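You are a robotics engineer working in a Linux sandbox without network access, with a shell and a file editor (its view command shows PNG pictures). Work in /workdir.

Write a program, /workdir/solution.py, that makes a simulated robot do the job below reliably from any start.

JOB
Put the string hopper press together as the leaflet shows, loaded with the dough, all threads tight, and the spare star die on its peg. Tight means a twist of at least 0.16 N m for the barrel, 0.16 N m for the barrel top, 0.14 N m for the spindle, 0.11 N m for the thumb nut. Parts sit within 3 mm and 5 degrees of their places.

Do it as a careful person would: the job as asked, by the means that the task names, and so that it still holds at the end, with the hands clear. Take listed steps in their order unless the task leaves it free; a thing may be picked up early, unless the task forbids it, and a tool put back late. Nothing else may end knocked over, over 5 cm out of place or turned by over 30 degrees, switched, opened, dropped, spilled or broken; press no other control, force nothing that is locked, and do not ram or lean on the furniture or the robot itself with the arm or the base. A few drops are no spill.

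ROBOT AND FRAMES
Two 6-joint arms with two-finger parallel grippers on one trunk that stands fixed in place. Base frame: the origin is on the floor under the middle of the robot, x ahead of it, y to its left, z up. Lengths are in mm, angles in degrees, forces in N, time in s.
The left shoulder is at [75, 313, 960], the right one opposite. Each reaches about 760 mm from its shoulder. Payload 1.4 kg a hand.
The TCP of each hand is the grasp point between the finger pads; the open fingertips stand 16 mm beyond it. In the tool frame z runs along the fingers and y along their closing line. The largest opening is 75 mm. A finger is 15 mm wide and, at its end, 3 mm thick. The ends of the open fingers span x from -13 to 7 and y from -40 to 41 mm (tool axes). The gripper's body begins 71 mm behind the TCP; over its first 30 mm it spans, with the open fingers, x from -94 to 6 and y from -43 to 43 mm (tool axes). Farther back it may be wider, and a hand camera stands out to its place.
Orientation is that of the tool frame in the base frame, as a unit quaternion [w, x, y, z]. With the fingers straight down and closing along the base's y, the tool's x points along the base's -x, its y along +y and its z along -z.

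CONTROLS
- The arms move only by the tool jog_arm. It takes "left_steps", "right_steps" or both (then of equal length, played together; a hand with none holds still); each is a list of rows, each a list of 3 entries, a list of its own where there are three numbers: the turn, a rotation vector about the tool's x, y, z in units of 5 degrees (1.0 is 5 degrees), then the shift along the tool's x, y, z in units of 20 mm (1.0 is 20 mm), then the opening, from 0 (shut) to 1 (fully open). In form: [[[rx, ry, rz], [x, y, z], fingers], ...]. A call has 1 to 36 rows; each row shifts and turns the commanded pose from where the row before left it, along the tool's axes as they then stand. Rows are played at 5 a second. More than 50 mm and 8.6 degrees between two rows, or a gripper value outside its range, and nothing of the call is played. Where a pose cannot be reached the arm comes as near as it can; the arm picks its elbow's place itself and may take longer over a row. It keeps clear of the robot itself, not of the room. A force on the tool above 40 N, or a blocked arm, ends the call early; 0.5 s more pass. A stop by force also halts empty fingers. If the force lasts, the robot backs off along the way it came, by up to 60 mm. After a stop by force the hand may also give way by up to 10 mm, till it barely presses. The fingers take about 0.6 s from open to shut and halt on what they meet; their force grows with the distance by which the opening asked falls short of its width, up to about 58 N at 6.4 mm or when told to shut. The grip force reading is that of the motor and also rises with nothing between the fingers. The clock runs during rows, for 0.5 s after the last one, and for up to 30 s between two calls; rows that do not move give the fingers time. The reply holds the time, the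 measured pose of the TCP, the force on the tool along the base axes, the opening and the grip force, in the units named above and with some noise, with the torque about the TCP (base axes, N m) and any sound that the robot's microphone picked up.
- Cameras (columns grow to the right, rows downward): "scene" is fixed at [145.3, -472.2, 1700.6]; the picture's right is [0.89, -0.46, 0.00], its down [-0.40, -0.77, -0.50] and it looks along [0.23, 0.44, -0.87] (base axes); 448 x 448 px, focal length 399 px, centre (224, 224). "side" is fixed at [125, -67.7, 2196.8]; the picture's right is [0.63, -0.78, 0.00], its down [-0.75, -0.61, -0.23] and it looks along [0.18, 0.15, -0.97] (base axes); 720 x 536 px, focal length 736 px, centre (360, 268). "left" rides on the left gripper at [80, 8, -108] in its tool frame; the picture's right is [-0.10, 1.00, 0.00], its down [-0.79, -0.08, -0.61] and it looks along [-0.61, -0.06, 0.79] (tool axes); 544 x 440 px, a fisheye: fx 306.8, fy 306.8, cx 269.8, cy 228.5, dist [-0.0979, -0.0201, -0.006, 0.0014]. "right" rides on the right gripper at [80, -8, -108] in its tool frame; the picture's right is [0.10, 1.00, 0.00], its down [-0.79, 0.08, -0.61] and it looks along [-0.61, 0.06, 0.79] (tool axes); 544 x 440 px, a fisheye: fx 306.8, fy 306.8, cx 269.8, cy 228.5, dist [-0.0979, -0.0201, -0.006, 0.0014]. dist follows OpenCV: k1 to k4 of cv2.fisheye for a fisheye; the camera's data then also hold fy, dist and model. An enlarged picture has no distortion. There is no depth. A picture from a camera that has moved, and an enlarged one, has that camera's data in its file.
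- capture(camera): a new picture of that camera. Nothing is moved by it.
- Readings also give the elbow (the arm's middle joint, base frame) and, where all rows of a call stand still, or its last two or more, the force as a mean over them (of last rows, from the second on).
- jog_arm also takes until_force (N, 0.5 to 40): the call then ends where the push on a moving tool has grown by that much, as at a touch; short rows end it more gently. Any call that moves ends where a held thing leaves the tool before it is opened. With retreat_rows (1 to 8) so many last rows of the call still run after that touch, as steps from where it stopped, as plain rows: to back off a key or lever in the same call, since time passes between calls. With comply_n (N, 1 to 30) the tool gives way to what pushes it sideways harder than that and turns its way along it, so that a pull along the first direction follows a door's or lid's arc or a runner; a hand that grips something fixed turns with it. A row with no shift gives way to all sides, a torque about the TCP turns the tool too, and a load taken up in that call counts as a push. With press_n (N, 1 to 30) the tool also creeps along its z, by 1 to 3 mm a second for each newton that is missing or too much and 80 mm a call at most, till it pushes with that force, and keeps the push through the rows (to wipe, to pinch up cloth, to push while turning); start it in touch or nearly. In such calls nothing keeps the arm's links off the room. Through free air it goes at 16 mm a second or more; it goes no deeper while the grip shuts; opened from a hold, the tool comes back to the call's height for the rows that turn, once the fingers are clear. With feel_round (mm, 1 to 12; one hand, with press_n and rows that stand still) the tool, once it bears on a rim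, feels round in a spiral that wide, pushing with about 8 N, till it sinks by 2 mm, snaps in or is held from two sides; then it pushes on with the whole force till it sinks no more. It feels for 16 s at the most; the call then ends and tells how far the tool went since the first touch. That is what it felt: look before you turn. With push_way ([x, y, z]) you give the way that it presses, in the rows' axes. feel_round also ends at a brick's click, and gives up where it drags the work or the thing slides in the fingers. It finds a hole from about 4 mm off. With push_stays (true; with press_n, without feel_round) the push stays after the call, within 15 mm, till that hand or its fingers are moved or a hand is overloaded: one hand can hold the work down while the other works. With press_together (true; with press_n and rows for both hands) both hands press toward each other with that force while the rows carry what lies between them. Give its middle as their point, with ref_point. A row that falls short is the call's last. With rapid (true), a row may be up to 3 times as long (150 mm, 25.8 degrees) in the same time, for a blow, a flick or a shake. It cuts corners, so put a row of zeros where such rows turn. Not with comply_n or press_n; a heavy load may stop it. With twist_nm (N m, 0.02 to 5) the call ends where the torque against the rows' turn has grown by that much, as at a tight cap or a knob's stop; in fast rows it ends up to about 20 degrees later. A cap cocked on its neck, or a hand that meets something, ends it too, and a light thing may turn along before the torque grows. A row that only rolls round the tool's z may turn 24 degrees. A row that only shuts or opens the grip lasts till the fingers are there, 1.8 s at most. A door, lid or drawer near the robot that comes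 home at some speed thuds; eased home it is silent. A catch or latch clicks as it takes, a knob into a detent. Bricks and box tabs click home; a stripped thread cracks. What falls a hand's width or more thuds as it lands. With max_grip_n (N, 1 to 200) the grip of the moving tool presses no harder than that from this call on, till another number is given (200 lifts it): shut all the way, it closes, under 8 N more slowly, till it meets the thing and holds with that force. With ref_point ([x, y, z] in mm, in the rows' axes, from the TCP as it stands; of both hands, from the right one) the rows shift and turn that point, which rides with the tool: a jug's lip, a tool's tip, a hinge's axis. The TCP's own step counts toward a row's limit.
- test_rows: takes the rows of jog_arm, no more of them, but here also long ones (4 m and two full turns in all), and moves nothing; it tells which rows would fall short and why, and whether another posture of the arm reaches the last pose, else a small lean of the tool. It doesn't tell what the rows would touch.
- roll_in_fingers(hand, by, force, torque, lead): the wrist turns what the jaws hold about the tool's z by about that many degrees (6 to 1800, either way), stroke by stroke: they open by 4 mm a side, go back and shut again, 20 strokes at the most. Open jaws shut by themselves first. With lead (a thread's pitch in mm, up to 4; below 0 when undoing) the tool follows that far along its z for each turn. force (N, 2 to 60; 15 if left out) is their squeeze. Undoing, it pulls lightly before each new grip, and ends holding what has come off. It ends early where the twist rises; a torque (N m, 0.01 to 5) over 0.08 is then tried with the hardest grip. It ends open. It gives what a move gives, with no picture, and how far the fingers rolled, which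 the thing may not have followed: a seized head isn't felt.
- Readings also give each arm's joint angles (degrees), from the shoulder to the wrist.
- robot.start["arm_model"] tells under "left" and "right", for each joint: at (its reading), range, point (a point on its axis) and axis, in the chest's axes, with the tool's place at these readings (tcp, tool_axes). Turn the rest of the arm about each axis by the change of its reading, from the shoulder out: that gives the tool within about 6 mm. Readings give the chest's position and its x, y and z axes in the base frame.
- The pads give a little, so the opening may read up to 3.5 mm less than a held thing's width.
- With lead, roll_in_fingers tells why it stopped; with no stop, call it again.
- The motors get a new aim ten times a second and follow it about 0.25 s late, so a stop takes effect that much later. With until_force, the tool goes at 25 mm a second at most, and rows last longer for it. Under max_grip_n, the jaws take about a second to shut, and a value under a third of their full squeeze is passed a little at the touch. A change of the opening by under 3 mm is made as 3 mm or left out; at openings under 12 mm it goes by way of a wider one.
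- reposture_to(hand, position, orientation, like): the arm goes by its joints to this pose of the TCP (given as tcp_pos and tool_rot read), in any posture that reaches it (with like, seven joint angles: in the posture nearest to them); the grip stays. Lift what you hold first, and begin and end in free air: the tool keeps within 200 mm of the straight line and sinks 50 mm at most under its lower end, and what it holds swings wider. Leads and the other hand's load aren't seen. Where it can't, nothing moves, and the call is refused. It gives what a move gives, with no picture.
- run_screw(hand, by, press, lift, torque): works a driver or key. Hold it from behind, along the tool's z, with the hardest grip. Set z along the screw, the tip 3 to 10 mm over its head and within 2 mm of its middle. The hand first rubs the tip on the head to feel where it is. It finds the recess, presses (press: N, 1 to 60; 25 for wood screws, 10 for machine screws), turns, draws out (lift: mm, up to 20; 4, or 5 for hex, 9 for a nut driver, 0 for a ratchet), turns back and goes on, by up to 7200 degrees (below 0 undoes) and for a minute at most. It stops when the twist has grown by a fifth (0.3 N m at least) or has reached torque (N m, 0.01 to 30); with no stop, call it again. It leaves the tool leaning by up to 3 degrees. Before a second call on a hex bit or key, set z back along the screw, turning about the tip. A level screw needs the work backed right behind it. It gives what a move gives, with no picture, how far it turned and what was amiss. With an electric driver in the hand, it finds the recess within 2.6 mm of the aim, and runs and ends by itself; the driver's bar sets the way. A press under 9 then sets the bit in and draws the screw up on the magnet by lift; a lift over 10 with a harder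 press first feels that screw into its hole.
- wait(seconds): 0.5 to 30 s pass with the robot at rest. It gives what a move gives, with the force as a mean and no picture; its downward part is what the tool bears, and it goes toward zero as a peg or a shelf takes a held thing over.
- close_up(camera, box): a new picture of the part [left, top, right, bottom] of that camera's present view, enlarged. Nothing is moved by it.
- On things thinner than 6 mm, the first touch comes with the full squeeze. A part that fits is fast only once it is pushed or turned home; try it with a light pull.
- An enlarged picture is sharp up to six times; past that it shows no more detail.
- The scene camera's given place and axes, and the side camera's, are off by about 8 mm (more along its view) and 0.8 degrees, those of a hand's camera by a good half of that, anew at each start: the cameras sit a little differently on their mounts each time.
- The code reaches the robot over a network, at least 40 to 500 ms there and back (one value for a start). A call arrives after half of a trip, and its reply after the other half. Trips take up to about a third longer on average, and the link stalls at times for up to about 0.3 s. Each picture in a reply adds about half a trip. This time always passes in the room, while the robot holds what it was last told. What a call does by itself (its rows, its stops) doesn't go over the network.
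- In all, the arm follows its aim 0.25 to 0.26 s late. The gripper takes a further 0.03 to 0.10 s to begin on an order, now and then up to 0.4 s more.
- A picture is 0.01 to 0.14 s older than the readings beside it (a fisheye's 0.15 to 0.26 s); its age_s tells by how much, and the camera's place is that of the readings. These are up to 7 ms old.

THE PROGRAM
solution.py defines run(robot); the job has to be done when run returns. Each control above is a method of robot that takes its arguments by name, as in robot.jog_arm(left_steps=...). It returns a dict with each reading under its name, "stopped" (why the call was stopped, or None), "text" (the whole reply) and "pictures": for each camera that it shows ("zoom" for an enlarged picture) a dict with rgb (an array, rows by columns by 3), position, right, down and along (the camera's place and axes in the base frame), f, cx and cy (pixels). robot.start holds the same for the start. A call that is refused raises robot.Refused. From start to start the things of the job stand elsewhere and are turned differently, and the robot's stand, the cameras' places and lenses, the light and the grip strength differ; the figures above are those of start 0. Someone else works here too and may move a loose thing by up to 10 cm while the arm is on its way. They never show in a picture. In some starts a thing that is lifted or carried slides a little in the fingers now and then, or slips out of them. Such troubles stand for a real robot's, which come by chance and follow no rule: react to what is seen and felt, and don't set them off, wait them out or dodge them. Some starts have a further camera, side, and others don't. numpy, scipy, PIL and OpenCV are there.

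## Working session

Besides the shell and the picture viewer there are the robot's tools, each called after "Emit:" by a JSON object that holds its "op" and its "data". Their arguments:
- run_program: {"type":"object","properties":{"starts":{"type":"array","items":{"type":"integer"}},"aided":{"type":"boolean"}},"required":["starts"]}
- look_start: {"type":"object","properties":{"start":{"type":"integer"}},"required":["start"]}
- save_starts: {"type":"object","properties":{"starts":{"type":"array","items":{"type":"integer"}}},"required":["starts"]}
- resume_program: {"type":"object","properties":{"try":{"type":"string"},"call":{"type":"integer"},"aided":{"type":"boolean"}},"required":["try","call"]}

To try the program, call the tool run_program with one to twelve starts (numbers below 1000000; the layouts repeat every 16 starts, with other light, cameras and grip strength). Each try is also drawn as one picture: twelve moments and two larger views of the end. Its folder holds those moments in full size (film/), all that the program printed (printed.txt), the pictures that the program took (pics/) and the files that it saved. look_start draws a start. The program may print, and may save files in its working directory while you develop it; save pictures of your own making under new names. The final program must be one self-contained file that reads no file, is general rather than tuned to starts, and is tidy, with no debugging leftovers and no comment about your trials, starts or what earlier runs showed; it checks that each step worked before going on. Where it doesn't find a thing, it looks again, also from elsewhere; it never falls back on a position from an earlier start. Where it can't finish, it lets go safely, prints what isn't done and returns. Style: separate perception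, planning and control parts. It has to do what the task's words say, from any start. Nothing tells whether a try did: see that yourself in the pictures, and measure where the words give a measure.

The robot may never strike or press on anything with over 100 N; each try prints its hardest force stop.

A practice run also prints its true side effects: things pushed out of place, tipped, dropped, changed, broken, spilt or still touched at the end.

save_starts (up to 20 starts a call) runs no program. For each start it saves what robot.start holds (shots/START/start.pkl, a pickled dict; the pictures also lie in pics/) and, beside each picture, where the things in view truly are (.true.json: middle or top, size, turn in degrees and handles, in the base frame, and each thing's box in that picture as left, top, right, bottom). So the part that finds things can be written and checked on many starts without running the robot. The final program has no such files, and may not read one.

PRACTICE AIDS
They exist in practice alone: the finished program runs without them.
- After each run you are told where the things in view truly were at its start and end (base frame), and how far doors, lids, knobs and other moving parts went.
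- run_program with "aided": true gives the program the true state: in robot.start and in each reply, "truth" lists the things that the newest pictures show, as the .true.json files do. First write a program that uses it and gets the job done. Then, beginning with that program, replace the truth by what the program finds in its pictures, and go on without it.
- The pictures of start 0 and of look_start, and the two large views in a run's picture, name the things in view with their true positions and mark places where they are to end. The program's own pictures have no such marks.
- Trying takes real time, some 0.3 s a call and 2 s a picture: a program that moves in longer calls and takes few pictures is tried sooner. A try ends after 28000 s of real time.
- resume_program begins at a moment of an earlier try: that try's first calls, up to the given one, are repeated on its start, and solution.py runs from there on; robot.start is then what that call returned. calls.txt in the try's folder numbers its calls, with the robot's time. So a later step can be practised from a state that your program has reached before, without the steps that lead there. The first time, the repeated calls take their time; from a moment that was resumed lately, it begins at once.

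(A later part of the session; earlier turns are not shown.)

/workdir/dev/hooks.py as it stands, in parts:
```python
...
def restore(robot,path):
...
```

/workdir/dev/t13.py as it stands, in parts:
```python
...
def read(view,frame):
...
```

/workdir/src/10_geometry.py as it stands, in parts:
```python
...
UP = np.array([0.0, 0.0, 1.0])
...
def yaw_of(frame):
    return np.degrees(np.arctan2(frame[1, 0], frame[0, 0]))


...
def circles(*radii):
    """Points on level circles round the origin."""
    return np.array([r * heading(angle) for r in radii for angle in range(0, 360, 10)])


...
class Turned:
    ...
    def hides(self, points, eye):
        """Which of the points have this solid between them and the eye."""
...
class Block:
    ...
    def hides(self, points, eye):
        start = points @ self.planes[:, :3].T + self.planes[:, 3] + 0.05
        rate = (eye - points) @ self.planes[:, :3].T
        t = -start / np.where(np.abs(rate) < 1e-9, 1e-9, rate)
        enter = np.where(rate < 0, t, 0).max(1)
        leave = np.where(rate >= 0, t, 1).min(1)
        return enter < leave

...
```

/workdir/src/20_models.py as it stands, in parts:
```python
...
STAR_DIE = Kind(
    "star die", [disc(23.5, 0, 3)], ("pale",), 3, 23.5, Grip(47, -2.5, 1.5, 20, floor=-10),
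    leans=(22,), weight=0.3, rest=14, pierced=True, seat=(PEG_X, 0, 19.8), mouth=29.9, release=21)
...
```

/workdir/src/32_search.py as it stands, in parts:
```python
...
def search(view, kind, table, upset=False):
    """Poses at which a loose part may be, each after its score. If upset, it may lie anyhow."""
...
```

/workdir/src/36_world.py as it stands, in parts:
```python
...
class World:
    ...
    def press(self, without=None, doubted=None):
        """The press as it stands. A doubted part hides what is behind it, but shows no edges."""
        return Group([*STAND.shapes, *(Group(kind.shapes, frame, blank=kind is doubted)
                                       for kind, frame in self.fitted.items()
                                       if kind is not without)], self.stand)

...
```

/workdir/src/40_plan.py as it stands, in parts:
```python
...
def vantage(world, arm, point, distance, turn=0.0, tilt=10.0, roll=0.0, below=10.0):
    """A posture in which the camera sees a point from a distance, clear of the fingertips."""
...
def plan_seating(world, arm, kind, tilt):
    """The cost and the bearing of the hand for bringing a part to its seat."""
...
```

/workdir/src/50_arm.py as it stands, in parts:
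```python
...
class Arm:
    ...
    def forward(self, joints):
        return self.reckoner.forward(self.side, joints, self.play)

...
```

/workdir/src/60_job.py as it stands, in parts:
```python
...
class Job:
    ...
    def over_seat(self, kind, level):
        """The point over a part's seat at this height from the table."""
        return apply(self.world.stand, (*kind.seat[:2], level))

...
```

```bash
cd /workdir; cat > dev/t85.py <<'P'
import glob,re
from collections import Counter
C=Counter();N=Counter()
for run in sorted(glob.glob('/workdir/runs/0[89]*_*')+glob.glob('/workdir/runs/10*_*')):
    try: L=open(run+'/dev.log').read().split('\n')
    except OSError: continue
    for i,l in enumerate(L):
        m=re.match(r'\[(\d+)\] WATCH take (\w+ ?[a-z]*?) +(off|no truth)',l)
        if not m: continue
        k=m.group(2).strip();N[k]+=1
        prev=[x for x in L[max(0,i-6):i] if ' gap ' in x][-1]
        g=re.search(r'gap ([\d.]+) ([\d.]+)',prev).groups()
        slip=None
        for x in L[i+1:]:
            if 'WATCH bring' in x or 'WATCH put_back' in x or 'WATCH take' in x: break
            if 'left the tool' in x or 'slipped out' in x: slip=re.search(r'row (\d+)',x);slip=slip.group(1) if slip else '?';break
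        if slip: C[k]+=1
        if k=='dough': print(run[-12:],g,slip or '',end='\n' if slip else '; ')
print();print({k:(C[k],N[k]) for k in N})
P
python3 dev/t85.py | cut -c1-1500
```

```text
081_start113 ('38.3', '1.6') ; 081_start115 ('38.4', '1.3') ; 081_start118 ('36.4', '3.1') ; 081_start140 ('38.2', '0.3') ; 081_start141 ('38.4', '1.7') ; 081_start142 ('38.8', '1.5') ; 081_start143 ('34.0', '5.7') ; 081_start144 ('35.8', '3.6') ; 081_start145 ('38.4', '2.1') ; 081_start146 ('38.7', '1.5') ; 081_start147 ('35.8', '4.1') ; 081_start148 ('38.4', '1.4') ; 083_start151 ('35.9', '3.9') ; 083_start161 ('38.3', '1.8') ; 092_start172 ('35.6', '3.7') ; 092_start173 ('36.3', '3.6') ; 092_start174 ('34.8', '5.3') ; 092_start175 ('35.6', '3.9') ; 092_start176 ('34.6', '6.3') ; 092_start177 ('38.5', '0.9') ; 092_start178 ('38.3', '1.3') ; 092_start179 ('38.6', '1.0') 8
092_start179 ('36.3', '2.9') ; 092_start179 ('38.4', '1.7') ; 092_start180 ('38.2', '1.7') ; 092_start181 ('36.4', '2.7') ; 092_start182 ('34.9', '5.2') ; 092_start183 ('34.8', '5.5') ; 101_start196 ('38.4', '1.5') ; 101_start197 ('35.3', '4.9') ; 101_start198 ('35.8', '3.5') ; 101_start199 ('38.8', '0.6') ; 101_start200 ('38.1', '1.2') ; 101_start201 ('32.8', '5.3') ; 101_start202 ('38.2', '1.4') ; 101_start203 ('36.3', '3.9') ; 101_start211 ('36.2', '2.7') ; 101_start216 ('34.5', '5.4') ; 101_start219 ('38.8', '1.3') ; 101_start227 ('35.7', '3.7') ; 105_start240 ('38.2', '1.5') 20
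105_start241 ('34.6', '4.8') ; 105_start242 ('35.9', '4.4') ; 105_start243 ('36.1', '2.7') ; 105_start244 ('38.2', '1.1') ; 105_start245 ('35.1', '4.7') ; 105_start247 ('38.2', '1.2') ; 105_start249 ('35.0', '5.4') ; 105_start250 ('38.2', '0.9') ; 105_start251 ('36.4', '3.5') ; 105_start253 ('35.6', '4.1') ; 105_start263 ('38.6', '1.1') ; 
{'star die': (0, 52), 'brass die': (2, 60), 'barrel': (0, 51), 'dough': (2, 52), 'piston': (1, 50), 'barrel top': (1, 50), 'spindle': (0, 50), 'cross handle': (1, 60), 'thumb nut': (1, 52)}
```

```bash
cd /workdir; for s in 247 263; do echo == $s; cut -c1-150 runs/105_start$s/printed.txt | head -5; grep -n "WATCH take dough" runs/105_start$s/dev.log | head -1; awk '/WATCH take dough/{c++} c==1{print; n++} n>22{exit}' runs/105_start$s/dev.log | sed -E 's/ lag .* gap / gap /; s/ sd .*//' | cut -c1-190; done; ls dev/x*.py | tr '\n' ' '; grep -l -i "dough" dev/x*.py | tr '\n' ' '
```

```text
== 247
Attempt 1 to fit the dough failed: a move was stopped: stopped in row 6 (left hand): the held thing left the tool; the commanded pose is now the measu
The press is together, and the star die is on its peg.
calls 848 real 2137s
371:[281] WATCH take dough  off [161. 315.] z 15 yaw 119 tilt 1 stand [404.   0.] 140 
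[281] WATCH take dough  off [161. 315.] z 15 yaw 119 tilt 1 stand [404.   0.] 140 
[281] CHECKPOINT cp0281_take_dough 281 real 654s
[282] l relax<travel t454 tip [566.1 314.6 769.8] gap 38.2 1.9 f [-5.4  0.1 -1. ] m [0.02, -0.06, 0.03]
[283] l follow<travel t460 tip [405.7  -0.6 919.2] gap 38.2 1.6 f [ 6.5 -5.1  0.9] m [-0.04, 0.09, -0.09]
[284] fit fit_hold sup 0.89 d [-1.44  1.03  1.01 -0.28  0.28  0.46]
[284] fit fix_hand sup 0.94 d [ 0.67 -1.16 -0.45 -0.06 -0.   -0.04]
[284] WATCH bring dough  off [-2.  3.] z 166 yaw 106 tilt 1 stand [404.   0.] 140 -41.09865289467113
[285] l follow<slide t462 tip [408.7  -3.4 914.4] gap 38.2 1.7 f [ 1.7 -0.1  1.6] m [0.02, 0.06, -0.09]
[286] l settle<line_up t462 tip [407.1  -0.8 911.3] gap 38.2 1.1 f [-9.1  6.8 -4.5] m [0.03, -0.07, 0.02]
[287] l settle<line_up t464 tip [407.8  -3.6 912.2] gap 38.2 2.1 f [-2.8  2.2 -1.9] m [0.06, 0.0, -0.03]
[288] l settle<line_up t464 tip [407.8  -3.4 911.8] gap 38.2 1.3 f [-2.6  3.2 -0.7] m [-0.01, 0.03, -0.01]
[289] l relax<settle t465 tip [408.   -2.9 912.2] gap 38.2 2.0 f [-5.4  4.7 -3.7] m [-0.02, -0.02, 0.03]
[290] l settle<line_up t466 tip [407.4  -4.6 913.8] gap 38.2 1.1 f [ 3.6 -2.   0.5] m [0.03, 0.07, 0.0]
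[291] l settle<line_up t467 tip [408.5  -1.9 913.3] gap 38.2 1.2 f [-2.5  1.5 -1.1] m [-0.01, 0.01, 0.05]
[292] l settle<line_up t468 tip [407.3  -3.2 913.3] gap 38.2 1.7 f [-1.3  1.1 -1.8] m [0.01, -0.05, 0.01]
[293] l relax<settle t469 tip [407.3  -3.1 913.3] gap 38.2 1.5 f [-1.1  1.3 -1.4] m [-0.01, 0.05, 0.02]
[294] fit fit_hold sup 0.82 d [-1.49  1.1   1.2  -0.38  0.24  0.59]
[294] fit fit_hold sup 0.83 d [-1.52  1.11  1.26 -0.42  0.22  0.52]
[294] fit fit_hold sup 0.83 d [-1.51  1.11  8.24 -0.41  0.22  0.53]
[294] fit fit_hold sup 0.82 d [-1.53  1.13 -5.71 -0.44  0.22  0.52]
[294] fit fit_hold sup 0.60 d [-5.35  4.52  1.58  1.6   3.51 -0.69]
[294] fit fit_hold sup 0.38 d [-0.83  1.48  0.8   0.21 -0.46  0.25]
[294] fit fit_hold sup 0.58 d [-4.65  3.98 -4.96  1.61  3.22 -1.22]
== 263
Attempt 1 to fit the dough failed: a move was stopped: stopped in row 13 (left hand): the held thing left the tool; the commanded pose is now the meas
The press is together, and the star die is on its peg.
calls 722 real 1942s
321:[243] WATCH take dough  off [177. 325.] z 13 yaw 121 tilt 1 stand [390.  -9.] 144 
[243] WATCH take dough  off [177. 325.] z 13 yaw 121 tilt 1 stand [390.  -9.] 144 
[243] CHECKPOINT cp0243_take_dough 243 real 588s
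[244] l relax<travel t418 tip [570.2 317.8 773.9] gap 38.6 1.1 f [ 6.2  0.6 -0.6] m [0.04, 0.13, 0.04]
[245] l follow<travel t424 tip [391.2 -15.9 923.9] gap 38.6 1.0 f [ 6.7 -5.7  1. ] m [0.02, 0.05, 0.03]
[246] fit fit_hold sup 0.82 d [-1.08  0.77  1.28 -0.16 -0.05  0.22]
[246] fit fit_hold sup 0.82 d [-1.14  0.81  1.38 -0.19 -0.04  0.2 ]
[246] fit fit_hold sup 0.82 d [-1.12  0.8   8.32 -0.17 -0.04  0.21]
[246] fit fit_hold sup 0.82 d [-1.14  0.81 -5.56 -0.23 -0.06  0.15]
[246] fit fit_hold sup 0.63 d [-4.81  3.54  1.27  1.08  3.22  0.09]
[246] fit fit_hold sup 0.41 d [-1.64  2.16  1.96  1.04  0.09  0.08]
[246] fit fit_hold sup 0.72 d [-4.24  3.31 -4.65  1.    2.73  0.02]
[246] fit fit_hold sup 0.60 d [ 2.66 -2.57  2.23 -2.84 -3.89 -0.52]
[246] fit fit_hold sup 0.59 d [-0.99  3.3  -0.42  1.95 -0.56 -0.72]
[246] fit fit_hold sup 0.59 d [ 1.34 -0.99 -3.08 -2.12 -3.38 -0.32]
[246] fit fit_hold sup 0.39 d [-5.38  5.67 -4.59  3.89  2.48  0.15]
[246] fit fit_hold sup 0.39 d [-3.68  4.59 -3.79  3.28  1.72  0.24]
[246] fit fit_hold sup 0.72 d [-8.15  7.02 -5.62  7.12  9.16 -0.06]
[246] fit fit_hold sup 0.50 d [-2.41  1.71 -4.39  0.4   0.18 -0.14]
[246] fit fit_hold sup 0.61 d [ 2.92  0.55 -0.47  0.97 -3.44 -1.93]
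[246] fit fit_hold sup 0.48 d [-0.22 -0.63 -1.14 -0.36  0.01  0.18]
[246] fit fix_hand sup 0.95 d [-1.19 -2.17 -0.37 -0.09 -0.01 -0.18]
[246] WATCH bring dough  off [-1. -1.] z 166 yaw 76 tilt 0 stand [390.  -9.] 144 -43.21757901340604
[247] l follow<slide t427 tip [393.3 -15.  914.3] gap 38.6 1.1 f [ 3.3 -3.1  1.6] m [0.0, 0.06, 0.01]
dev/x1.py dev/x2.py dev/x3.py dev/x4.py dev/x5.py dev/x50.py dev/x51.py dev/x52.py dev/x6.py dev/x60.py dev/x61.py dev/x62.py dev/x63.py dev/x68.py dev/x7.py dev/x70.py dev/x71.py dev/x72.py dev/x73.py dev/x74.py dev/x8.py dev/x9.py dev/x60.py dev/x61.py dev/x7.py dev/x73.py 
```

```bash
cd /workdir; for s in 247 263; do echo == $s;  grep -B3 -A3 "TEXT jog_arm stopped" runs/105_start$s/dev.log | sed -E 's/ lag .* gap / gap /; s/ sd .*//' | cut -c1-220; done; for r in runs/104_* runs/096_* runs/071_* runs/066_*; do grep -H -E "left the tool|slipped" $r/printed.txt | cut -c1-110; done; cat dev/x73.py
```

```text
== 247
[262] fit fit_in_depth sup 0.83 d [ 0.13  1.72  0.34  0.03  0.48 -0.  ]
[262] fit fit_in_depth sup 0.83 d [ 0.13  1.72  0.34  0.03  0.48 -0.  ]
[263] l set_gap<close t421 tip [570.9 318.  762.3] gap 38.8 1.3 f [-0.7  0.1  0.2] m [0.0, -0.01, 0.01]
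[264] TEXT jog_arm stopped in row 6 (left hand): the held thing left the tool; the commanded pose is now the measured one ['stopped in row 6 (left hand): the held thing left the tool; the commanded pose is now the measur
[264] l follow<slide t424 tip [571.9 318.1 781.3] gap 19.9 0.1 f [-0.8 -0.2 -2.5] m [-0.01, 0.03, -0.01]
[265] l send<follow t424 tip [573.7 317.9 781.7] gap 5.8 0.0 f [-6.4 -1.1  0.5] m [0.01, 0.0, 0.01]
[265] TROUBLE take dough a move was stopped: stopped in row 6 (left hand): the held thing left the tool; the commanded pose is now the measured one ([567.0, 315.0, 751.0], [724.0, 778.0], -101.0, 0)
== 263
[266] fit fit_hold sup 0.41 d [ 1.75 -1.27  0.08 -0.9  -2.07 -0.51]
[266] fit fit_hold sup 0.41 d [-0.7  -0.56 -0.62 -0.68  0.14  0.49]
[266] fit fix_hand sup 0.92 d [ 0.36  0.06 -0.32 -0.02  0.01  0.02]
[267] TEXT jog_arm stopped in row 13 (left hand): the held thing left the tool; the commanded pose is now the measured one ['stopped in row 13 (left hand): the held thing left the tool; the commanded pose is now the meas
[267] l sink<enter t456 tip [392.1 -13.7 903.2] gap 30.5 0.0 f [-4.5  4.  -1.7] m [0.04, 0.04, -0.01]
[268] l send<sink t457 tip [392.6 -13.4 904. ] gap 18.5 0.1 f [ 1.4 -1.  -1.1] m [0.05, -0.02, 0.05]
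[268] TROUBLE put_in dough a move was stopped: stopped in row 13 (left hand): the held thing left the tool; the commanded pose is now the measured one ([389.0, -9.0, 829.0], [802.0, 856.0], -140.0, 0)
runs/104_start228/printed.txt:Attempt 1 to fit the dough failed: a move was stopped: stopped in row 6 (left ha
runs/104_start231/printed.txt:Attempt 1 to fit the barrel failed: a move was stopped: stopped in row 8 (right 
runs/096_start188/printed.txt:Attempt 1 to fit the brass die failed: a move was stopped: stopped in row 6 (lef
runs/071_start111/printed.txt:Attempt 1 to fit the brass die failed: a move was stopped: stopped in row 17 (le
runs/071_start115/printed.txt:Attempt 1 to fit the piston failed: a move was stopped: stopped in row 7 (right 
runs/066_start60/printed.txt:Attempt 1 to fit the dough failed: a move was stopped: stopped in row 2 (left han
runs/066_start84/printed.txt:Attempt 1 to fit the cross handle failed: a move was stopped: stopped in row 5 (l
runs/066_start90/printed.txt:Attempt 1 to fit the thumb nut failed: a move was stopped: stopped in row 6 (righ
@guarded
def run(robot):
    job=restore(robot,'/workdir/runs/092_start172/cp0234_fit_barrel.pkl');w=job.world;kind=DOUGH
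    grasp=plan_taking(w,job.arms.values(),kind);arm,grip=grasp.arm,grasp.grip
    say('yaw',grasp.yaw,outward(arm,w.loose[kind][:3,3]),'tilt',grasp.tilt)
    def goal(above=0.0,off=0.0):
        t=shifted(grasp_pose(kind,w.loose[kind],grip,grasp.yaw,grasp.tilt),UP*above)
        return shifted(t,t[:3,1]*off)
    job.make_room(arm);arm.asked_gap=63
    job.travel(arm,reach(arm,goal(28)));job.see_part(arm,kind,10,40)
    for off,G in ((0,38.8),(0,38.8),(1,38.8),(-1,38.8),(0,38),(0,38),(1,38),(-1,38)):
        out=[off]
        for i in range(6):
            arm.set_gap(50,200);arm.set_gap(G);out.append(arm.gap)
            if abs(arm.gap-G)<0.5: break
        job.slide(arm,goal(19,off));job.see_part(arm,kind,3)
        for i in range(2):
            arm.settle(goal(17,off),FINGERTIP,across=0.6,height=1.5,rounds=8);job.see_part(arm,kind,3)
        m=arm.miss(goal(17),FINGERTIP);out+=['miss %.1f z %.1f'%(m[:3]@arm.tool[:3,1],m[2])]
        for d in (8,11,14,17):
            if arm.miss(goal(),FINGERTIP)[2]>-8: break
            s=arm.sink(d);out.append('%.0f:%.1f/%.1f%s'%(-arm.miss(goal(),FINGERTIP)[2],arm.gap,arm.squeeze,'!' if s else ''))
        cv2.imwrite('a%d.jpg'%CALLS[0],arm.look().rgb[...,::-1]);out.append(true(kind))
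        arm.sink(-14);arm.look();out+=['up %.1f/%.1f'%(arm.gap,arm.squeeze),true(kind)[1:]]
        arm.sink(min(13,-arm.miss(goal(),FINGERTIP)[2]-1));arm.set_gap(63);job.slide(arm,goal(28));job.see_part(arm,kind,10)
        say(*out)
```

```bash
cd /workdir; cat dev/x60.py dev/x61.py | cut -c1-220; grep -l "dough\|DOUGH" dev/x*.py; for r in runs/097* runs/100*; do echo $r; tail -n 25 $r/solution.py | grep -v "^$" | tail -14 | cut -c1-200; head -c 1500 $r/printed.txt; done
```

```text
@guarded
def run(robot):
    real=robot.start
    job=restore(robot,'/workdir/runs/055_start35/cp0591_take_top.pkl');CALLS[0]=597
    w=job.world
    for k in (STAR_DIE,BRASS_DIE,BARREL,DOUGH,PISTON,TOP):
        import glob
        d=pickle.load(open('/workdir/runs/055_start35/cp0105_draw_stand_near_.pkl','rb'))
        w.homes[k]=footing(k,d['loose'][k.name])
    for a in job.arms.values():
        a.held=None;a.joints=a.read_joints(real);a.order=a.joints.copy();a.gap=a.asked_gap=min(real[a.side+'_finger_gap'],75);a.relax()
    global ATTEMPTS;ATTEMPTS=2
    try:
        job.persist('to fit the top',job.fit,TOP)
    except (Trouble,robot.Refused) as t: say('Stopped',t)
    job.withdraw();say('calls',CALLS[0])
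@guarded
def run(robot):
    global ATTEMPTS;ATTEMPTS=3
    job=restore(robot,'/workdir/runs/055_start35/cp0105_draw_stand_near_.pkl');w=job.world
    for k in (PISTON,NUT,BARREL,STAR_DIE,BRASS_DIE):
        try:
            if k is DOUGH: k.grip.height=26
            def go():
                if k not in w.loose: job.locate(k)
                topple(job,k) if k.waist else topple(job,k,0,place=(510,335) if k is STAR_DIE else (620,370))
            job.persist('topple',go);w.tried.clear()
            if k is DOUGH: k.grip.height=41
            if k.waist:
                arm=job.persist('hold '+k.name,job.get_hold_of,k)
                log('WATCH HELD',k.name,true(k));job.put_back(arm)
            else: job.persist('fit '+k.name,job.fit,k)
        except (Trouble,robot.Refused) as t: say('Stopped',k.name,t);job.step_back(job.working)
        dump(job,'cp%04d_after_%s'%(CALLS[0],k.name.split()[-1]))
    job.withdraw();say('calls',CALLS[0])
dev/x60.py
dev/x61.py
dev/x7.py
dev/x73.py
runs/097_start188
import random
def run(robot):
    def row(g): return [[0,0,0],[0,0,0],g/75]
    def go(rows,**k):
        t=T[0];r=robot.jog_arm(left_steps=[row(g) for g in rows],**k);T[0]=r['clock']
        return '%.1f/%.1f%s'%(r['left_finger_gap'],r['left_grip_force'],'!' if r['stopped'] else '')
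    T=[0];out=[]
    random.seed(1)
    for i in range(90):
        go([random.uniform(60,66)]*3,max_grip_n=1)
        out.append(go([0]*3,max_grip_n=1))
    go([63.4]*3)
    print(*out)
38.2/0.7 38.5/1.5 36.1/2.7 37.4/2.3 38.7/1.0 39.0/1.0 36.4/2.7 36.1/3.0 38.5/0.8 36.1/3.1 38.5/0.4 38.5/1.5 36.1/2.3 38.5/1.0 37.7/2.1 38.2/0.9 37.7/1.4 38.7/1.0 38.0/1.5 36.1/4.5 38.2/1.4 34.8/5.0 39.0/1.0 37.4/2.0 36.1/3.1 37.7/1.7 38.7/1.1 36.4/2.9 37.7/1.7 38.2/1.2 35.1/4.2 37.4/1.4 36.1/3.3 38.5/1.1 37.7/2.0 38.2/1.3 38.2/1.7 38.5/0.6 35.1/4.1 39.3/0.5 38.5/1.1 38.7/0.8 38.7/1.0 36.4/2.4 35.1/4.0 39.0/0.8 36.7/1.6 38.0/1.5 33.5/0.1 37.2/1.2 34.8/2.8 37.2/1.3 33.8/4.8 37.2/1.3 36.4/1.5 34.8/3.1 36.1/1.9 36.7/1.6 36.9/2.2 36.4/2.0 36.7/1.1 35.1/3.0 36.7/1.6 35.1/3.2 37.4/0.9 37.7/0.9 37.7/0.5 34.6/3.6 36.9/1.7 37.2/1.3 34.6/3.2 32.2/7.2 36.1/1.4 32.5/4.7 35.1/1.8 35.6/1.7 33.8/3.6 36.1/1.5 35.6/1.6 34.1/2.7 33.8/2.9 36.1/1.3 31.2/9.3 36.1/1.1 35.4/1.8 35.6/1.4 35.9/1.3 36.1/1.1 33.8/2.5 30.7/10.1
runs/100_start188
import random
def run(robot):
    def row(g): return [[0,0,0],[0,0,0],g/75]
    def go(rows,**k):
        t=T[0];r=robot.jog_arm(left_steps=[row(g) for g in rows],**k);T[0]=r['clock']
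        return '%.1f/%.1f%s'%(r['left_finger_gap'],r['left_grip_force'],'!' if r['stopped'] else '')
    T=[0];out=[]
    random.seed(2)
    for i in range(130):
        go([random.uniform(60,66)]*3,max_grip_n=1.8)
        out.append(go([0]*14,max_grip_n=1.8))
    go([63.4]*3)
    print(*out)
37.4/1.9 34.6/5.4 36.1/2.7 36.1/2.7 37.7/1.3 38.0/2.3 37.4/1.6 37.7/1.1 37.4/2.0 36.1/2.5 35.9/3.2 37.7/1.7 35.6/3.9 35.6/4.1 38.0/1.1 38.2/2.0 35.9/3.4 38.2/1.7 37.7/1.5 36.4/3.4 34.3/5.3 34.3/5.5 37.7/1.3 37.2/1.8 37.7/1.5 38.0/1.4 35.9/3.0 36.4/3.0 37.2/2.0 35.9/2.8 37.4/1.9 34.6/5.5 36.1/2.9 36.1/2.9 35.9/3.5 35.9/3.4 35.6/3.9 36.4/2.3 36.9/2.5 35.9/3.3 37.4/2.7 36.1/3.4 37.7/1.9 38.0/1.2 34.8/4.9 35.6/3.3 36.4/2.9 36.1/3.2 35.9/3.5 35.9/3.8 38.2/1.4 37.7/1.7 38.0/1.6 37.4/2.0 37.7/1.8 35.6/3.7 38.0/0.9 35.9/2.9 37.4/1.5 34.3/5.2 36.1/3.4 35.9/3.4 37.4/1.5 36.1/2.4 35.9/3.4 37.4/2.1 37.7/2.0 37.4/1.9 34.6/4.0 36.1/3.2 35.9/2.8 37.7/1.4 38.0/1.2 38.2/1.1 35.9/3.5 35.9/3.6 37.4/1.6 36.1/2.7 35.9/3.1 35.9/3.3 35.6/3.8 37.4/1.8 37.7/1.7 37.2/1.6 37.7/1.5 35.6/3.6 38.0/1.1 38.2/1.4 37.7/1.4 37.2/2.0 37.7/1.7 38.0/1.6 35.9/3.4 38.2/0.9 38.2/1.3 36.1/3.1 35.9/4.1 38.2/0.9 37.7/2.0 36.4/2.3 30.9/6.5 31.7/4.9 31.7/5.5 34.6/1.7 31.7/5.7 31.7/4.5 35.1/1.6 34.6/1.8 35.1/1.2 35.4/1.3 34.6/1.1 30.7/6.0 33.5/1.7 33.8/1.9 34.3/1.6 33.8/2.2 32.5/2.9 33.8/1.8 30.9/5.5 34.3/1.7 32.0/3.7 33.8/1.5 32.5/3.5 32.2/3.6 32.2/3.6 32.0/3.6 33.8/2.4 34.1/1.5 34.3/1.5 33.8/1.9
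```

```bash
cd /workdir; head -3 runs/100_start188/calls.txt; wc -l runs/100_start188/calls.txt; for r in runs/07[2-9]* runs/08[2-9]* runs/09[0-9]*; do if [ $(wc -l < $r/solution.py) -lt 100 ]; then echo $r; grep -n "max_grip_n" $r/solution.py | cut -c1-200; fi; done 2>/dev/null; grep -n "close<\|set_gap<close" runs/105_start263/dev.log | sed -E 's/ lag .* gap / gap /' | awk '$0 ~ /gap 38\./' | cut -c1-120 | head -2; sed -n 236,244p runs/105_start263/calls.txt
```

```text
1 1.9 s reposture_to
2 6.0 s jog_arm
3 7.2 s reposture_to
513 runs/100_start188/calls.txt
runs/072_start118
runs/073_start118
11:        out.append(go([0]*3,max_grip_n=1.8));go([63.4]*3)
runs/074_start118
11:            go([50]*2,max_grip_n=f);go([s]*2)
runs/075_start118
13:        go([63.4]*2,max_grip_n=f);print('shut',f,trace(0,22))
15:        go([63.4]*2,max_grip_n=f);print('38 from 63',f,trace(38,20 if f<8 else 9))
17:        go([44.3]*2,max_grip_n=f);print('38 from 44',f,trace(38,8))
runs/076_start118
14:        go([44.3]*2,max_grip_n=f);print('38 from 44',f,trace(38,4))
16:        go([63.4]*2,max_grip_n=f);print('38 from 63',f,trace(38,6))
18:        go([63.4]*2,max_grip_n=f);print('shut',f,trace(0,7))
runs/077_start118
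10:                go('right',[55]*2,max_grip_n=200);a=go('right',[41]*2)
11:                out+=[a,go('right',[41-d]*3,max_grip_n=f),go('right',[41-d]*3),'|']
16:            go('left',[55]*2,max_grip_n=200);go('left',[44]*2);a=go('left',[40.7]*2)
runs/078_start118
10:        n=random.uniform(-4,4);go(60,max_grip_n=200);go(60,n-y);y=n
runs/079_start118
10:        n=random.uniform(-4,4);go(60,max_grip_n=200);go(60,n-y);y=n
13:        print('%.1f'%G[0],go(g,max_grip_n=1),go(g,n=8),end=' | ')
runs/084_start151
runs/085_start151
runs/097_start188
10:        go([random.uniform(60,66)]*3,max_grip_n=1)
11:        out.append(go([0]*3,max_grip_n=1))
319:[242] l set_gap<close t416 tip [573.  316.7 763.7] gap 38.6 0.8 f [-0.3  0.3  0.5] m [0.03, 0.04, -0.02]
236 405.8 s reposture_to
237 407.7 s jog_arm
238 408.7 s jog_arm
239 409.7 s jog_arm
240 410.4 s reposture_to
241 410.5 s close_up
242 415.9 s jog_arm
243 417.7 s jog_arm
244 418.5 s jog_arm
```

```bash
cd /workdir; cat > solution.py <<'P'
import random
def run(robot):
    def row(g): return [[0,0,0],[0,0,0],g/75]
    def go(rows,**k):
        r=robot.jog_arm(left_steps=[row(g) for g in rows],**k);G[0]=r['left_finger_gap']
        return '%.1f/%.1f%s'%(r['left_finger_gap'],r['left_grip_force'],'!' if r['stopped'] else '')
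    G=[0];out=[];n=0;firm=0
    random.seed(2)
    for i in range(90):
        go([random.uniform(60,66)]*3,max_grip_n=1.8)
        a=go([0]*14,max_grip_n=1.8)
        if G[0]>37:
            f=(2.4,2.8,3.2,3.6)[n//2%4];n+=1
            out+=['[%s'%f,a,go([0]*6,max_grip_n=f),go([0]*10)+']']
        else: firm+=1
        if G[0]<33: out.append('DENT '+a);break
    go([63.4]*3)
    print('firm',firm,*out)
P
```

```text
(no output)
```

Emit:
{"op": "resume_program", "data": {"try": "105_start263", "call": 241, "aided": true}}

```text
start 263: the program ran to its end; ended at 809 s after 133 calls; force stops 0; side effects: none; picture: runs/106_start263/film.png
truly, at the start (base frame, mm): press stand middle [548.0, -3.0, 761.0], turned 130.0 degrees; brass die middle [441.0, 221.0, 735.0], turned -94.0 degrees; star die middle [449.0, 326.0, 735.0], turned -94.0 degrees; dough roll middle [569.0, 316.0, 751.0], turned -94.0 degrees; piston middle [403.0, -216.0, 736.0], turned -89.0 degrees; cross handle middle [479.0, -264.0, 731.0], turned -89.0 degrees; barrel middle [558.0, -213.0, 765.0], turned -89.0 degrees; barrel top middle [588.0, 246.0, 742.0], turned -8.0 degrees; spindle middle [560.0, -318.0, 769.0], turned -89.0 degrees; thumb nut middle [405.0, -321.0, 736.0], turned -89.0 degrees; yellow t-shirt middle [532.0, 600.0, 742.0], its own corners (two of the hem, then the upper outer ends) [[481.0, 576.0, 723.0], [536.0, 606.0, 722.0], [565.0, 538.0, 721.0], [488.0, 715.0, 721.0]], the middle of its top edge [578.0, 635.0, 722.0], 22% lying open; parts tray middle [511.0, 276.0, 727.0], turned -94.0 degrees; parts tray middle [479.0, -274.0, 733.0], turned -89.0 degrees
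truly, at the end (base frame, mm): press stand middle [410.0, -24.0, 761.0], turned 144.0 degrees; brass die middle [391.0, -9.0, 800.0], turned -125.0 degrees; star die middle [461.0, -63.0, 741.0], turned -156.0 degrees; dough roll middle [570.0, 313.0, 751.0], turned -100.0 degrees; piston middle [403.0, -216.0, 736.0], turned -89.0 degrees; cross handle middle [479.0, -264.0, 731.0], turned -89.0 degrees; barrel middle [390.0, -9.0, 831.0], turned -1.0 degrees; barrel top middle [588.0, 246.0, 742.0], turned -8.0 degrees; spindle middle [560.0, -318.0, 769.0], turned -89.0 degrees; thumb nut middle [405.0, -321.0, 736.0], turned -89.0 degrees; parts tray middle [511.0, 276.0, 727.0], turned -94.0 degrees; yellow t-shirt middle [532.0, 600.0, 742.0], its own corners (two of the hem, then the upper outer ends) [[481.0, 576.0, 723.0], [536.0, 606.0, 722.0], [565.0, 538.0, 721.0], [488.0, 715.0, 721.0]], the middle of its top edge [578.0, 635.0, 722.0], 22% lying open; parts tray middle [479.0, -274.0, 733.0], turned -89.0 degrees; leaflet middle [820.0, 85.0, 853.0], turned -80.0 degrees
firm 42 [2.4 38.6/1.2 34.9/5.4 34.9/5.1] [2.4 38.9/0.9 35.7/4.1 35.7/4.2] [2.8 38.2/1.6 34.2/6.2 34.2/5.9] [2.8 38.5/1.2 34.9/5.0 34.7/5.7] [3.2 37.5/0.8 33.2/6.6 33.2/6.9] [3.2 37.2/1.6 35.0/3.6 35.0/3.3] [3.6 37.1/1.7 33.2/6.4 33.2/6.4] [3.6 37.1/1.6 33.0/6.4 33.0/6.6] [2.4 37.7/1.6 35.7/3.0 35.7/2.9] [2.4 37.2/1.2 33.6/6.1 33.6/6.1] [2.8 37.2/1.4 33.2/6.5 33.2/6.6] [2.8 37.1/1.3 33.0/7.1 33.0/6.5] DENT 30.0/12.4
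```

```bash
cd /workdir; cat > dev/t86.py <<'P'
import sys,os,glob
os.makedirs('/tmp/t52',exist_ok=True);os.chdir('/tmp/t52')
exec(''.join(open(f).read() for f in sorted(glob.glob('/workdir/src/*.py')))+open('/workdir/dev/hooks.py').read())
class R: start=None;Refused=KeyError
for cp in sorted(glob.glob('/workdir/runs/10[15]_*/cp*_fit_nut.pkl')):
    job=restore(R(),cp);w=job.world;k=STAR_DIE;p=job.over_seat(k,k.release);out=[]
    for arm in job.arms.values():
        for turn in (60,30,0,-30,-60):
            j=vantage(w,arm,p,240,turn,below=6)
            out.append(' -' if j is None else '%2d'%(10*w.press(k).hides(p+circles(23)+UP*2,(arm.forward(j)[0]@arm.mount)[:3,3]).mean()))
        out.append('|')
    print(cp[14:26],'yaw %4d'%yaw_of(w.stand),job.working.side[0],*out,'seat',[(a.side[0],t) for a in job.arms.values() for t in (10,25,40) if plan_seating(w,a,k,t)[0]<40])
P
python3 dev/t86.py
```

```text
101_start196 yaw   40 l  -  -  -  -  - |  0  0  -  -  - | seat [('l', 10), ('l', 25), ('l', 40), ('r', 25), ('r', 40)]
101_start197 yaw  -94 r  -  -  -  0  0 |  -  -  -  -  - | seat [('l', 10), ('l', 25), ('l', 40), ('r', 40)]
101_start198 yaw  103 l  -  -  -  -  - |  0  0  0  -  - | seat [('l', 40), ('r', 25), ('r', 40)]
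101_start199 yaw  139 l  -  -  -  -  - |  0  0  -  -  - | seat [('r', 25), ('r', 40)]
101_start200 yaw   13 l  -  -  -  0  0 |  0  0  -  -  - | seat [('l', 25), ('l', 40), ('r', 10), ('r', 25), ('r', 40)]
101_start201 yaw -102 l  -  -  -  -  0 |  -  -  -  -  - | seat [('l', 10), ('l', 25), ('l', 40)]
101_start202 yaw -127 r  -  -  0  0  0 |  -  -  -  -  - | seat [('l', 10), ('l', 25), ('l', 40)]
101_start203 yaw   22 l  -  -  -  0  - |  0  0  0  -  - | seat [('l', 10), ('l', 25), ('l', 40), ('r', 25), ('r', 40)]
101_start211 yaw  -39 l  0  0  0  0  0 |  -  -  0  0  0 | seat [('l', 25), ('l', 40), ('r', 25), ('r', 40)]
101_start216 yaw    7 l  -  -  -  0  0 |  0  0  -  -  - | seat [('l', 40), ('r', 10), ('r', 25), ('r', 40)]
101_start219 yaw   21 l  -  -  -  0  - |  0  0  0  -  - | seat [('l', 10), ('l', 25), ('l', 40), ('r', 40)]
101_start227 yaw  -35 l  0  0  0  0  0 |  -  -  0  0  0 | seat [('l', 25), ('l', 40), ('r', 25), ('r', 40)]
105_start241 yaw  -92 r  -  -  -  0  0 |  -  -  -  -  - | seat [('l', 10), ('l', 25), ('l', 40), ('r', 10), ('r', 40)]
105_start242 yaw   71 l  -  -  -  -  - |  0  0  -  -  - | seat [('l', 40), ('r', 40)]
105_start243 yaw  -26 l  -  0  0  0  0 |  -  -  0  -  0 | seat [('l', 25), ('l', 40), ('r', 10), ('r', 25), ('r', 40)]
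105_start244 yaw   36 l  -  -  -  -  - |  0  0  -  -  - | seat [('l', 10), ('l', 40), ('r', 40)]
105_start245 yaw  -93 r  -  -  -  0  0 |  -  -  -  -  - | seat [('l', 10), ('l', 25), ('l', 40), ('r', 40)]
105_start247 yaw  140 r  -  -  -  -  - |  0  0  -  -  - | seat [('r', 10), ('r', 25), ('r', 40)]
105_start249 yaw -108 l  -  -  -  -  0 |  -  -  -  -  - | seat [('l', 25), ('l', 40)]
105_start250 yaw -128 r  -  -  0  0  0 |  -  -  -  -  - | seat [('l', 25), ('l', 40)]
105_start251 yaw   21 l  -  -  -  0  0 |  0  0  0  -  - | seat [('l', 10), ('l', 25), ('l', 40), ('r', 40)]
105_start253 yaw  175 r  -  -  -  -  0 |  0  -  -  -  - | seat [('l', 40), ('r', 40)]
105_start263 yaw  143 r  -  -  -  -  - |  0  0  -  -  - | seat [('r', 10), ('r', 25), ('r', 40)]
```

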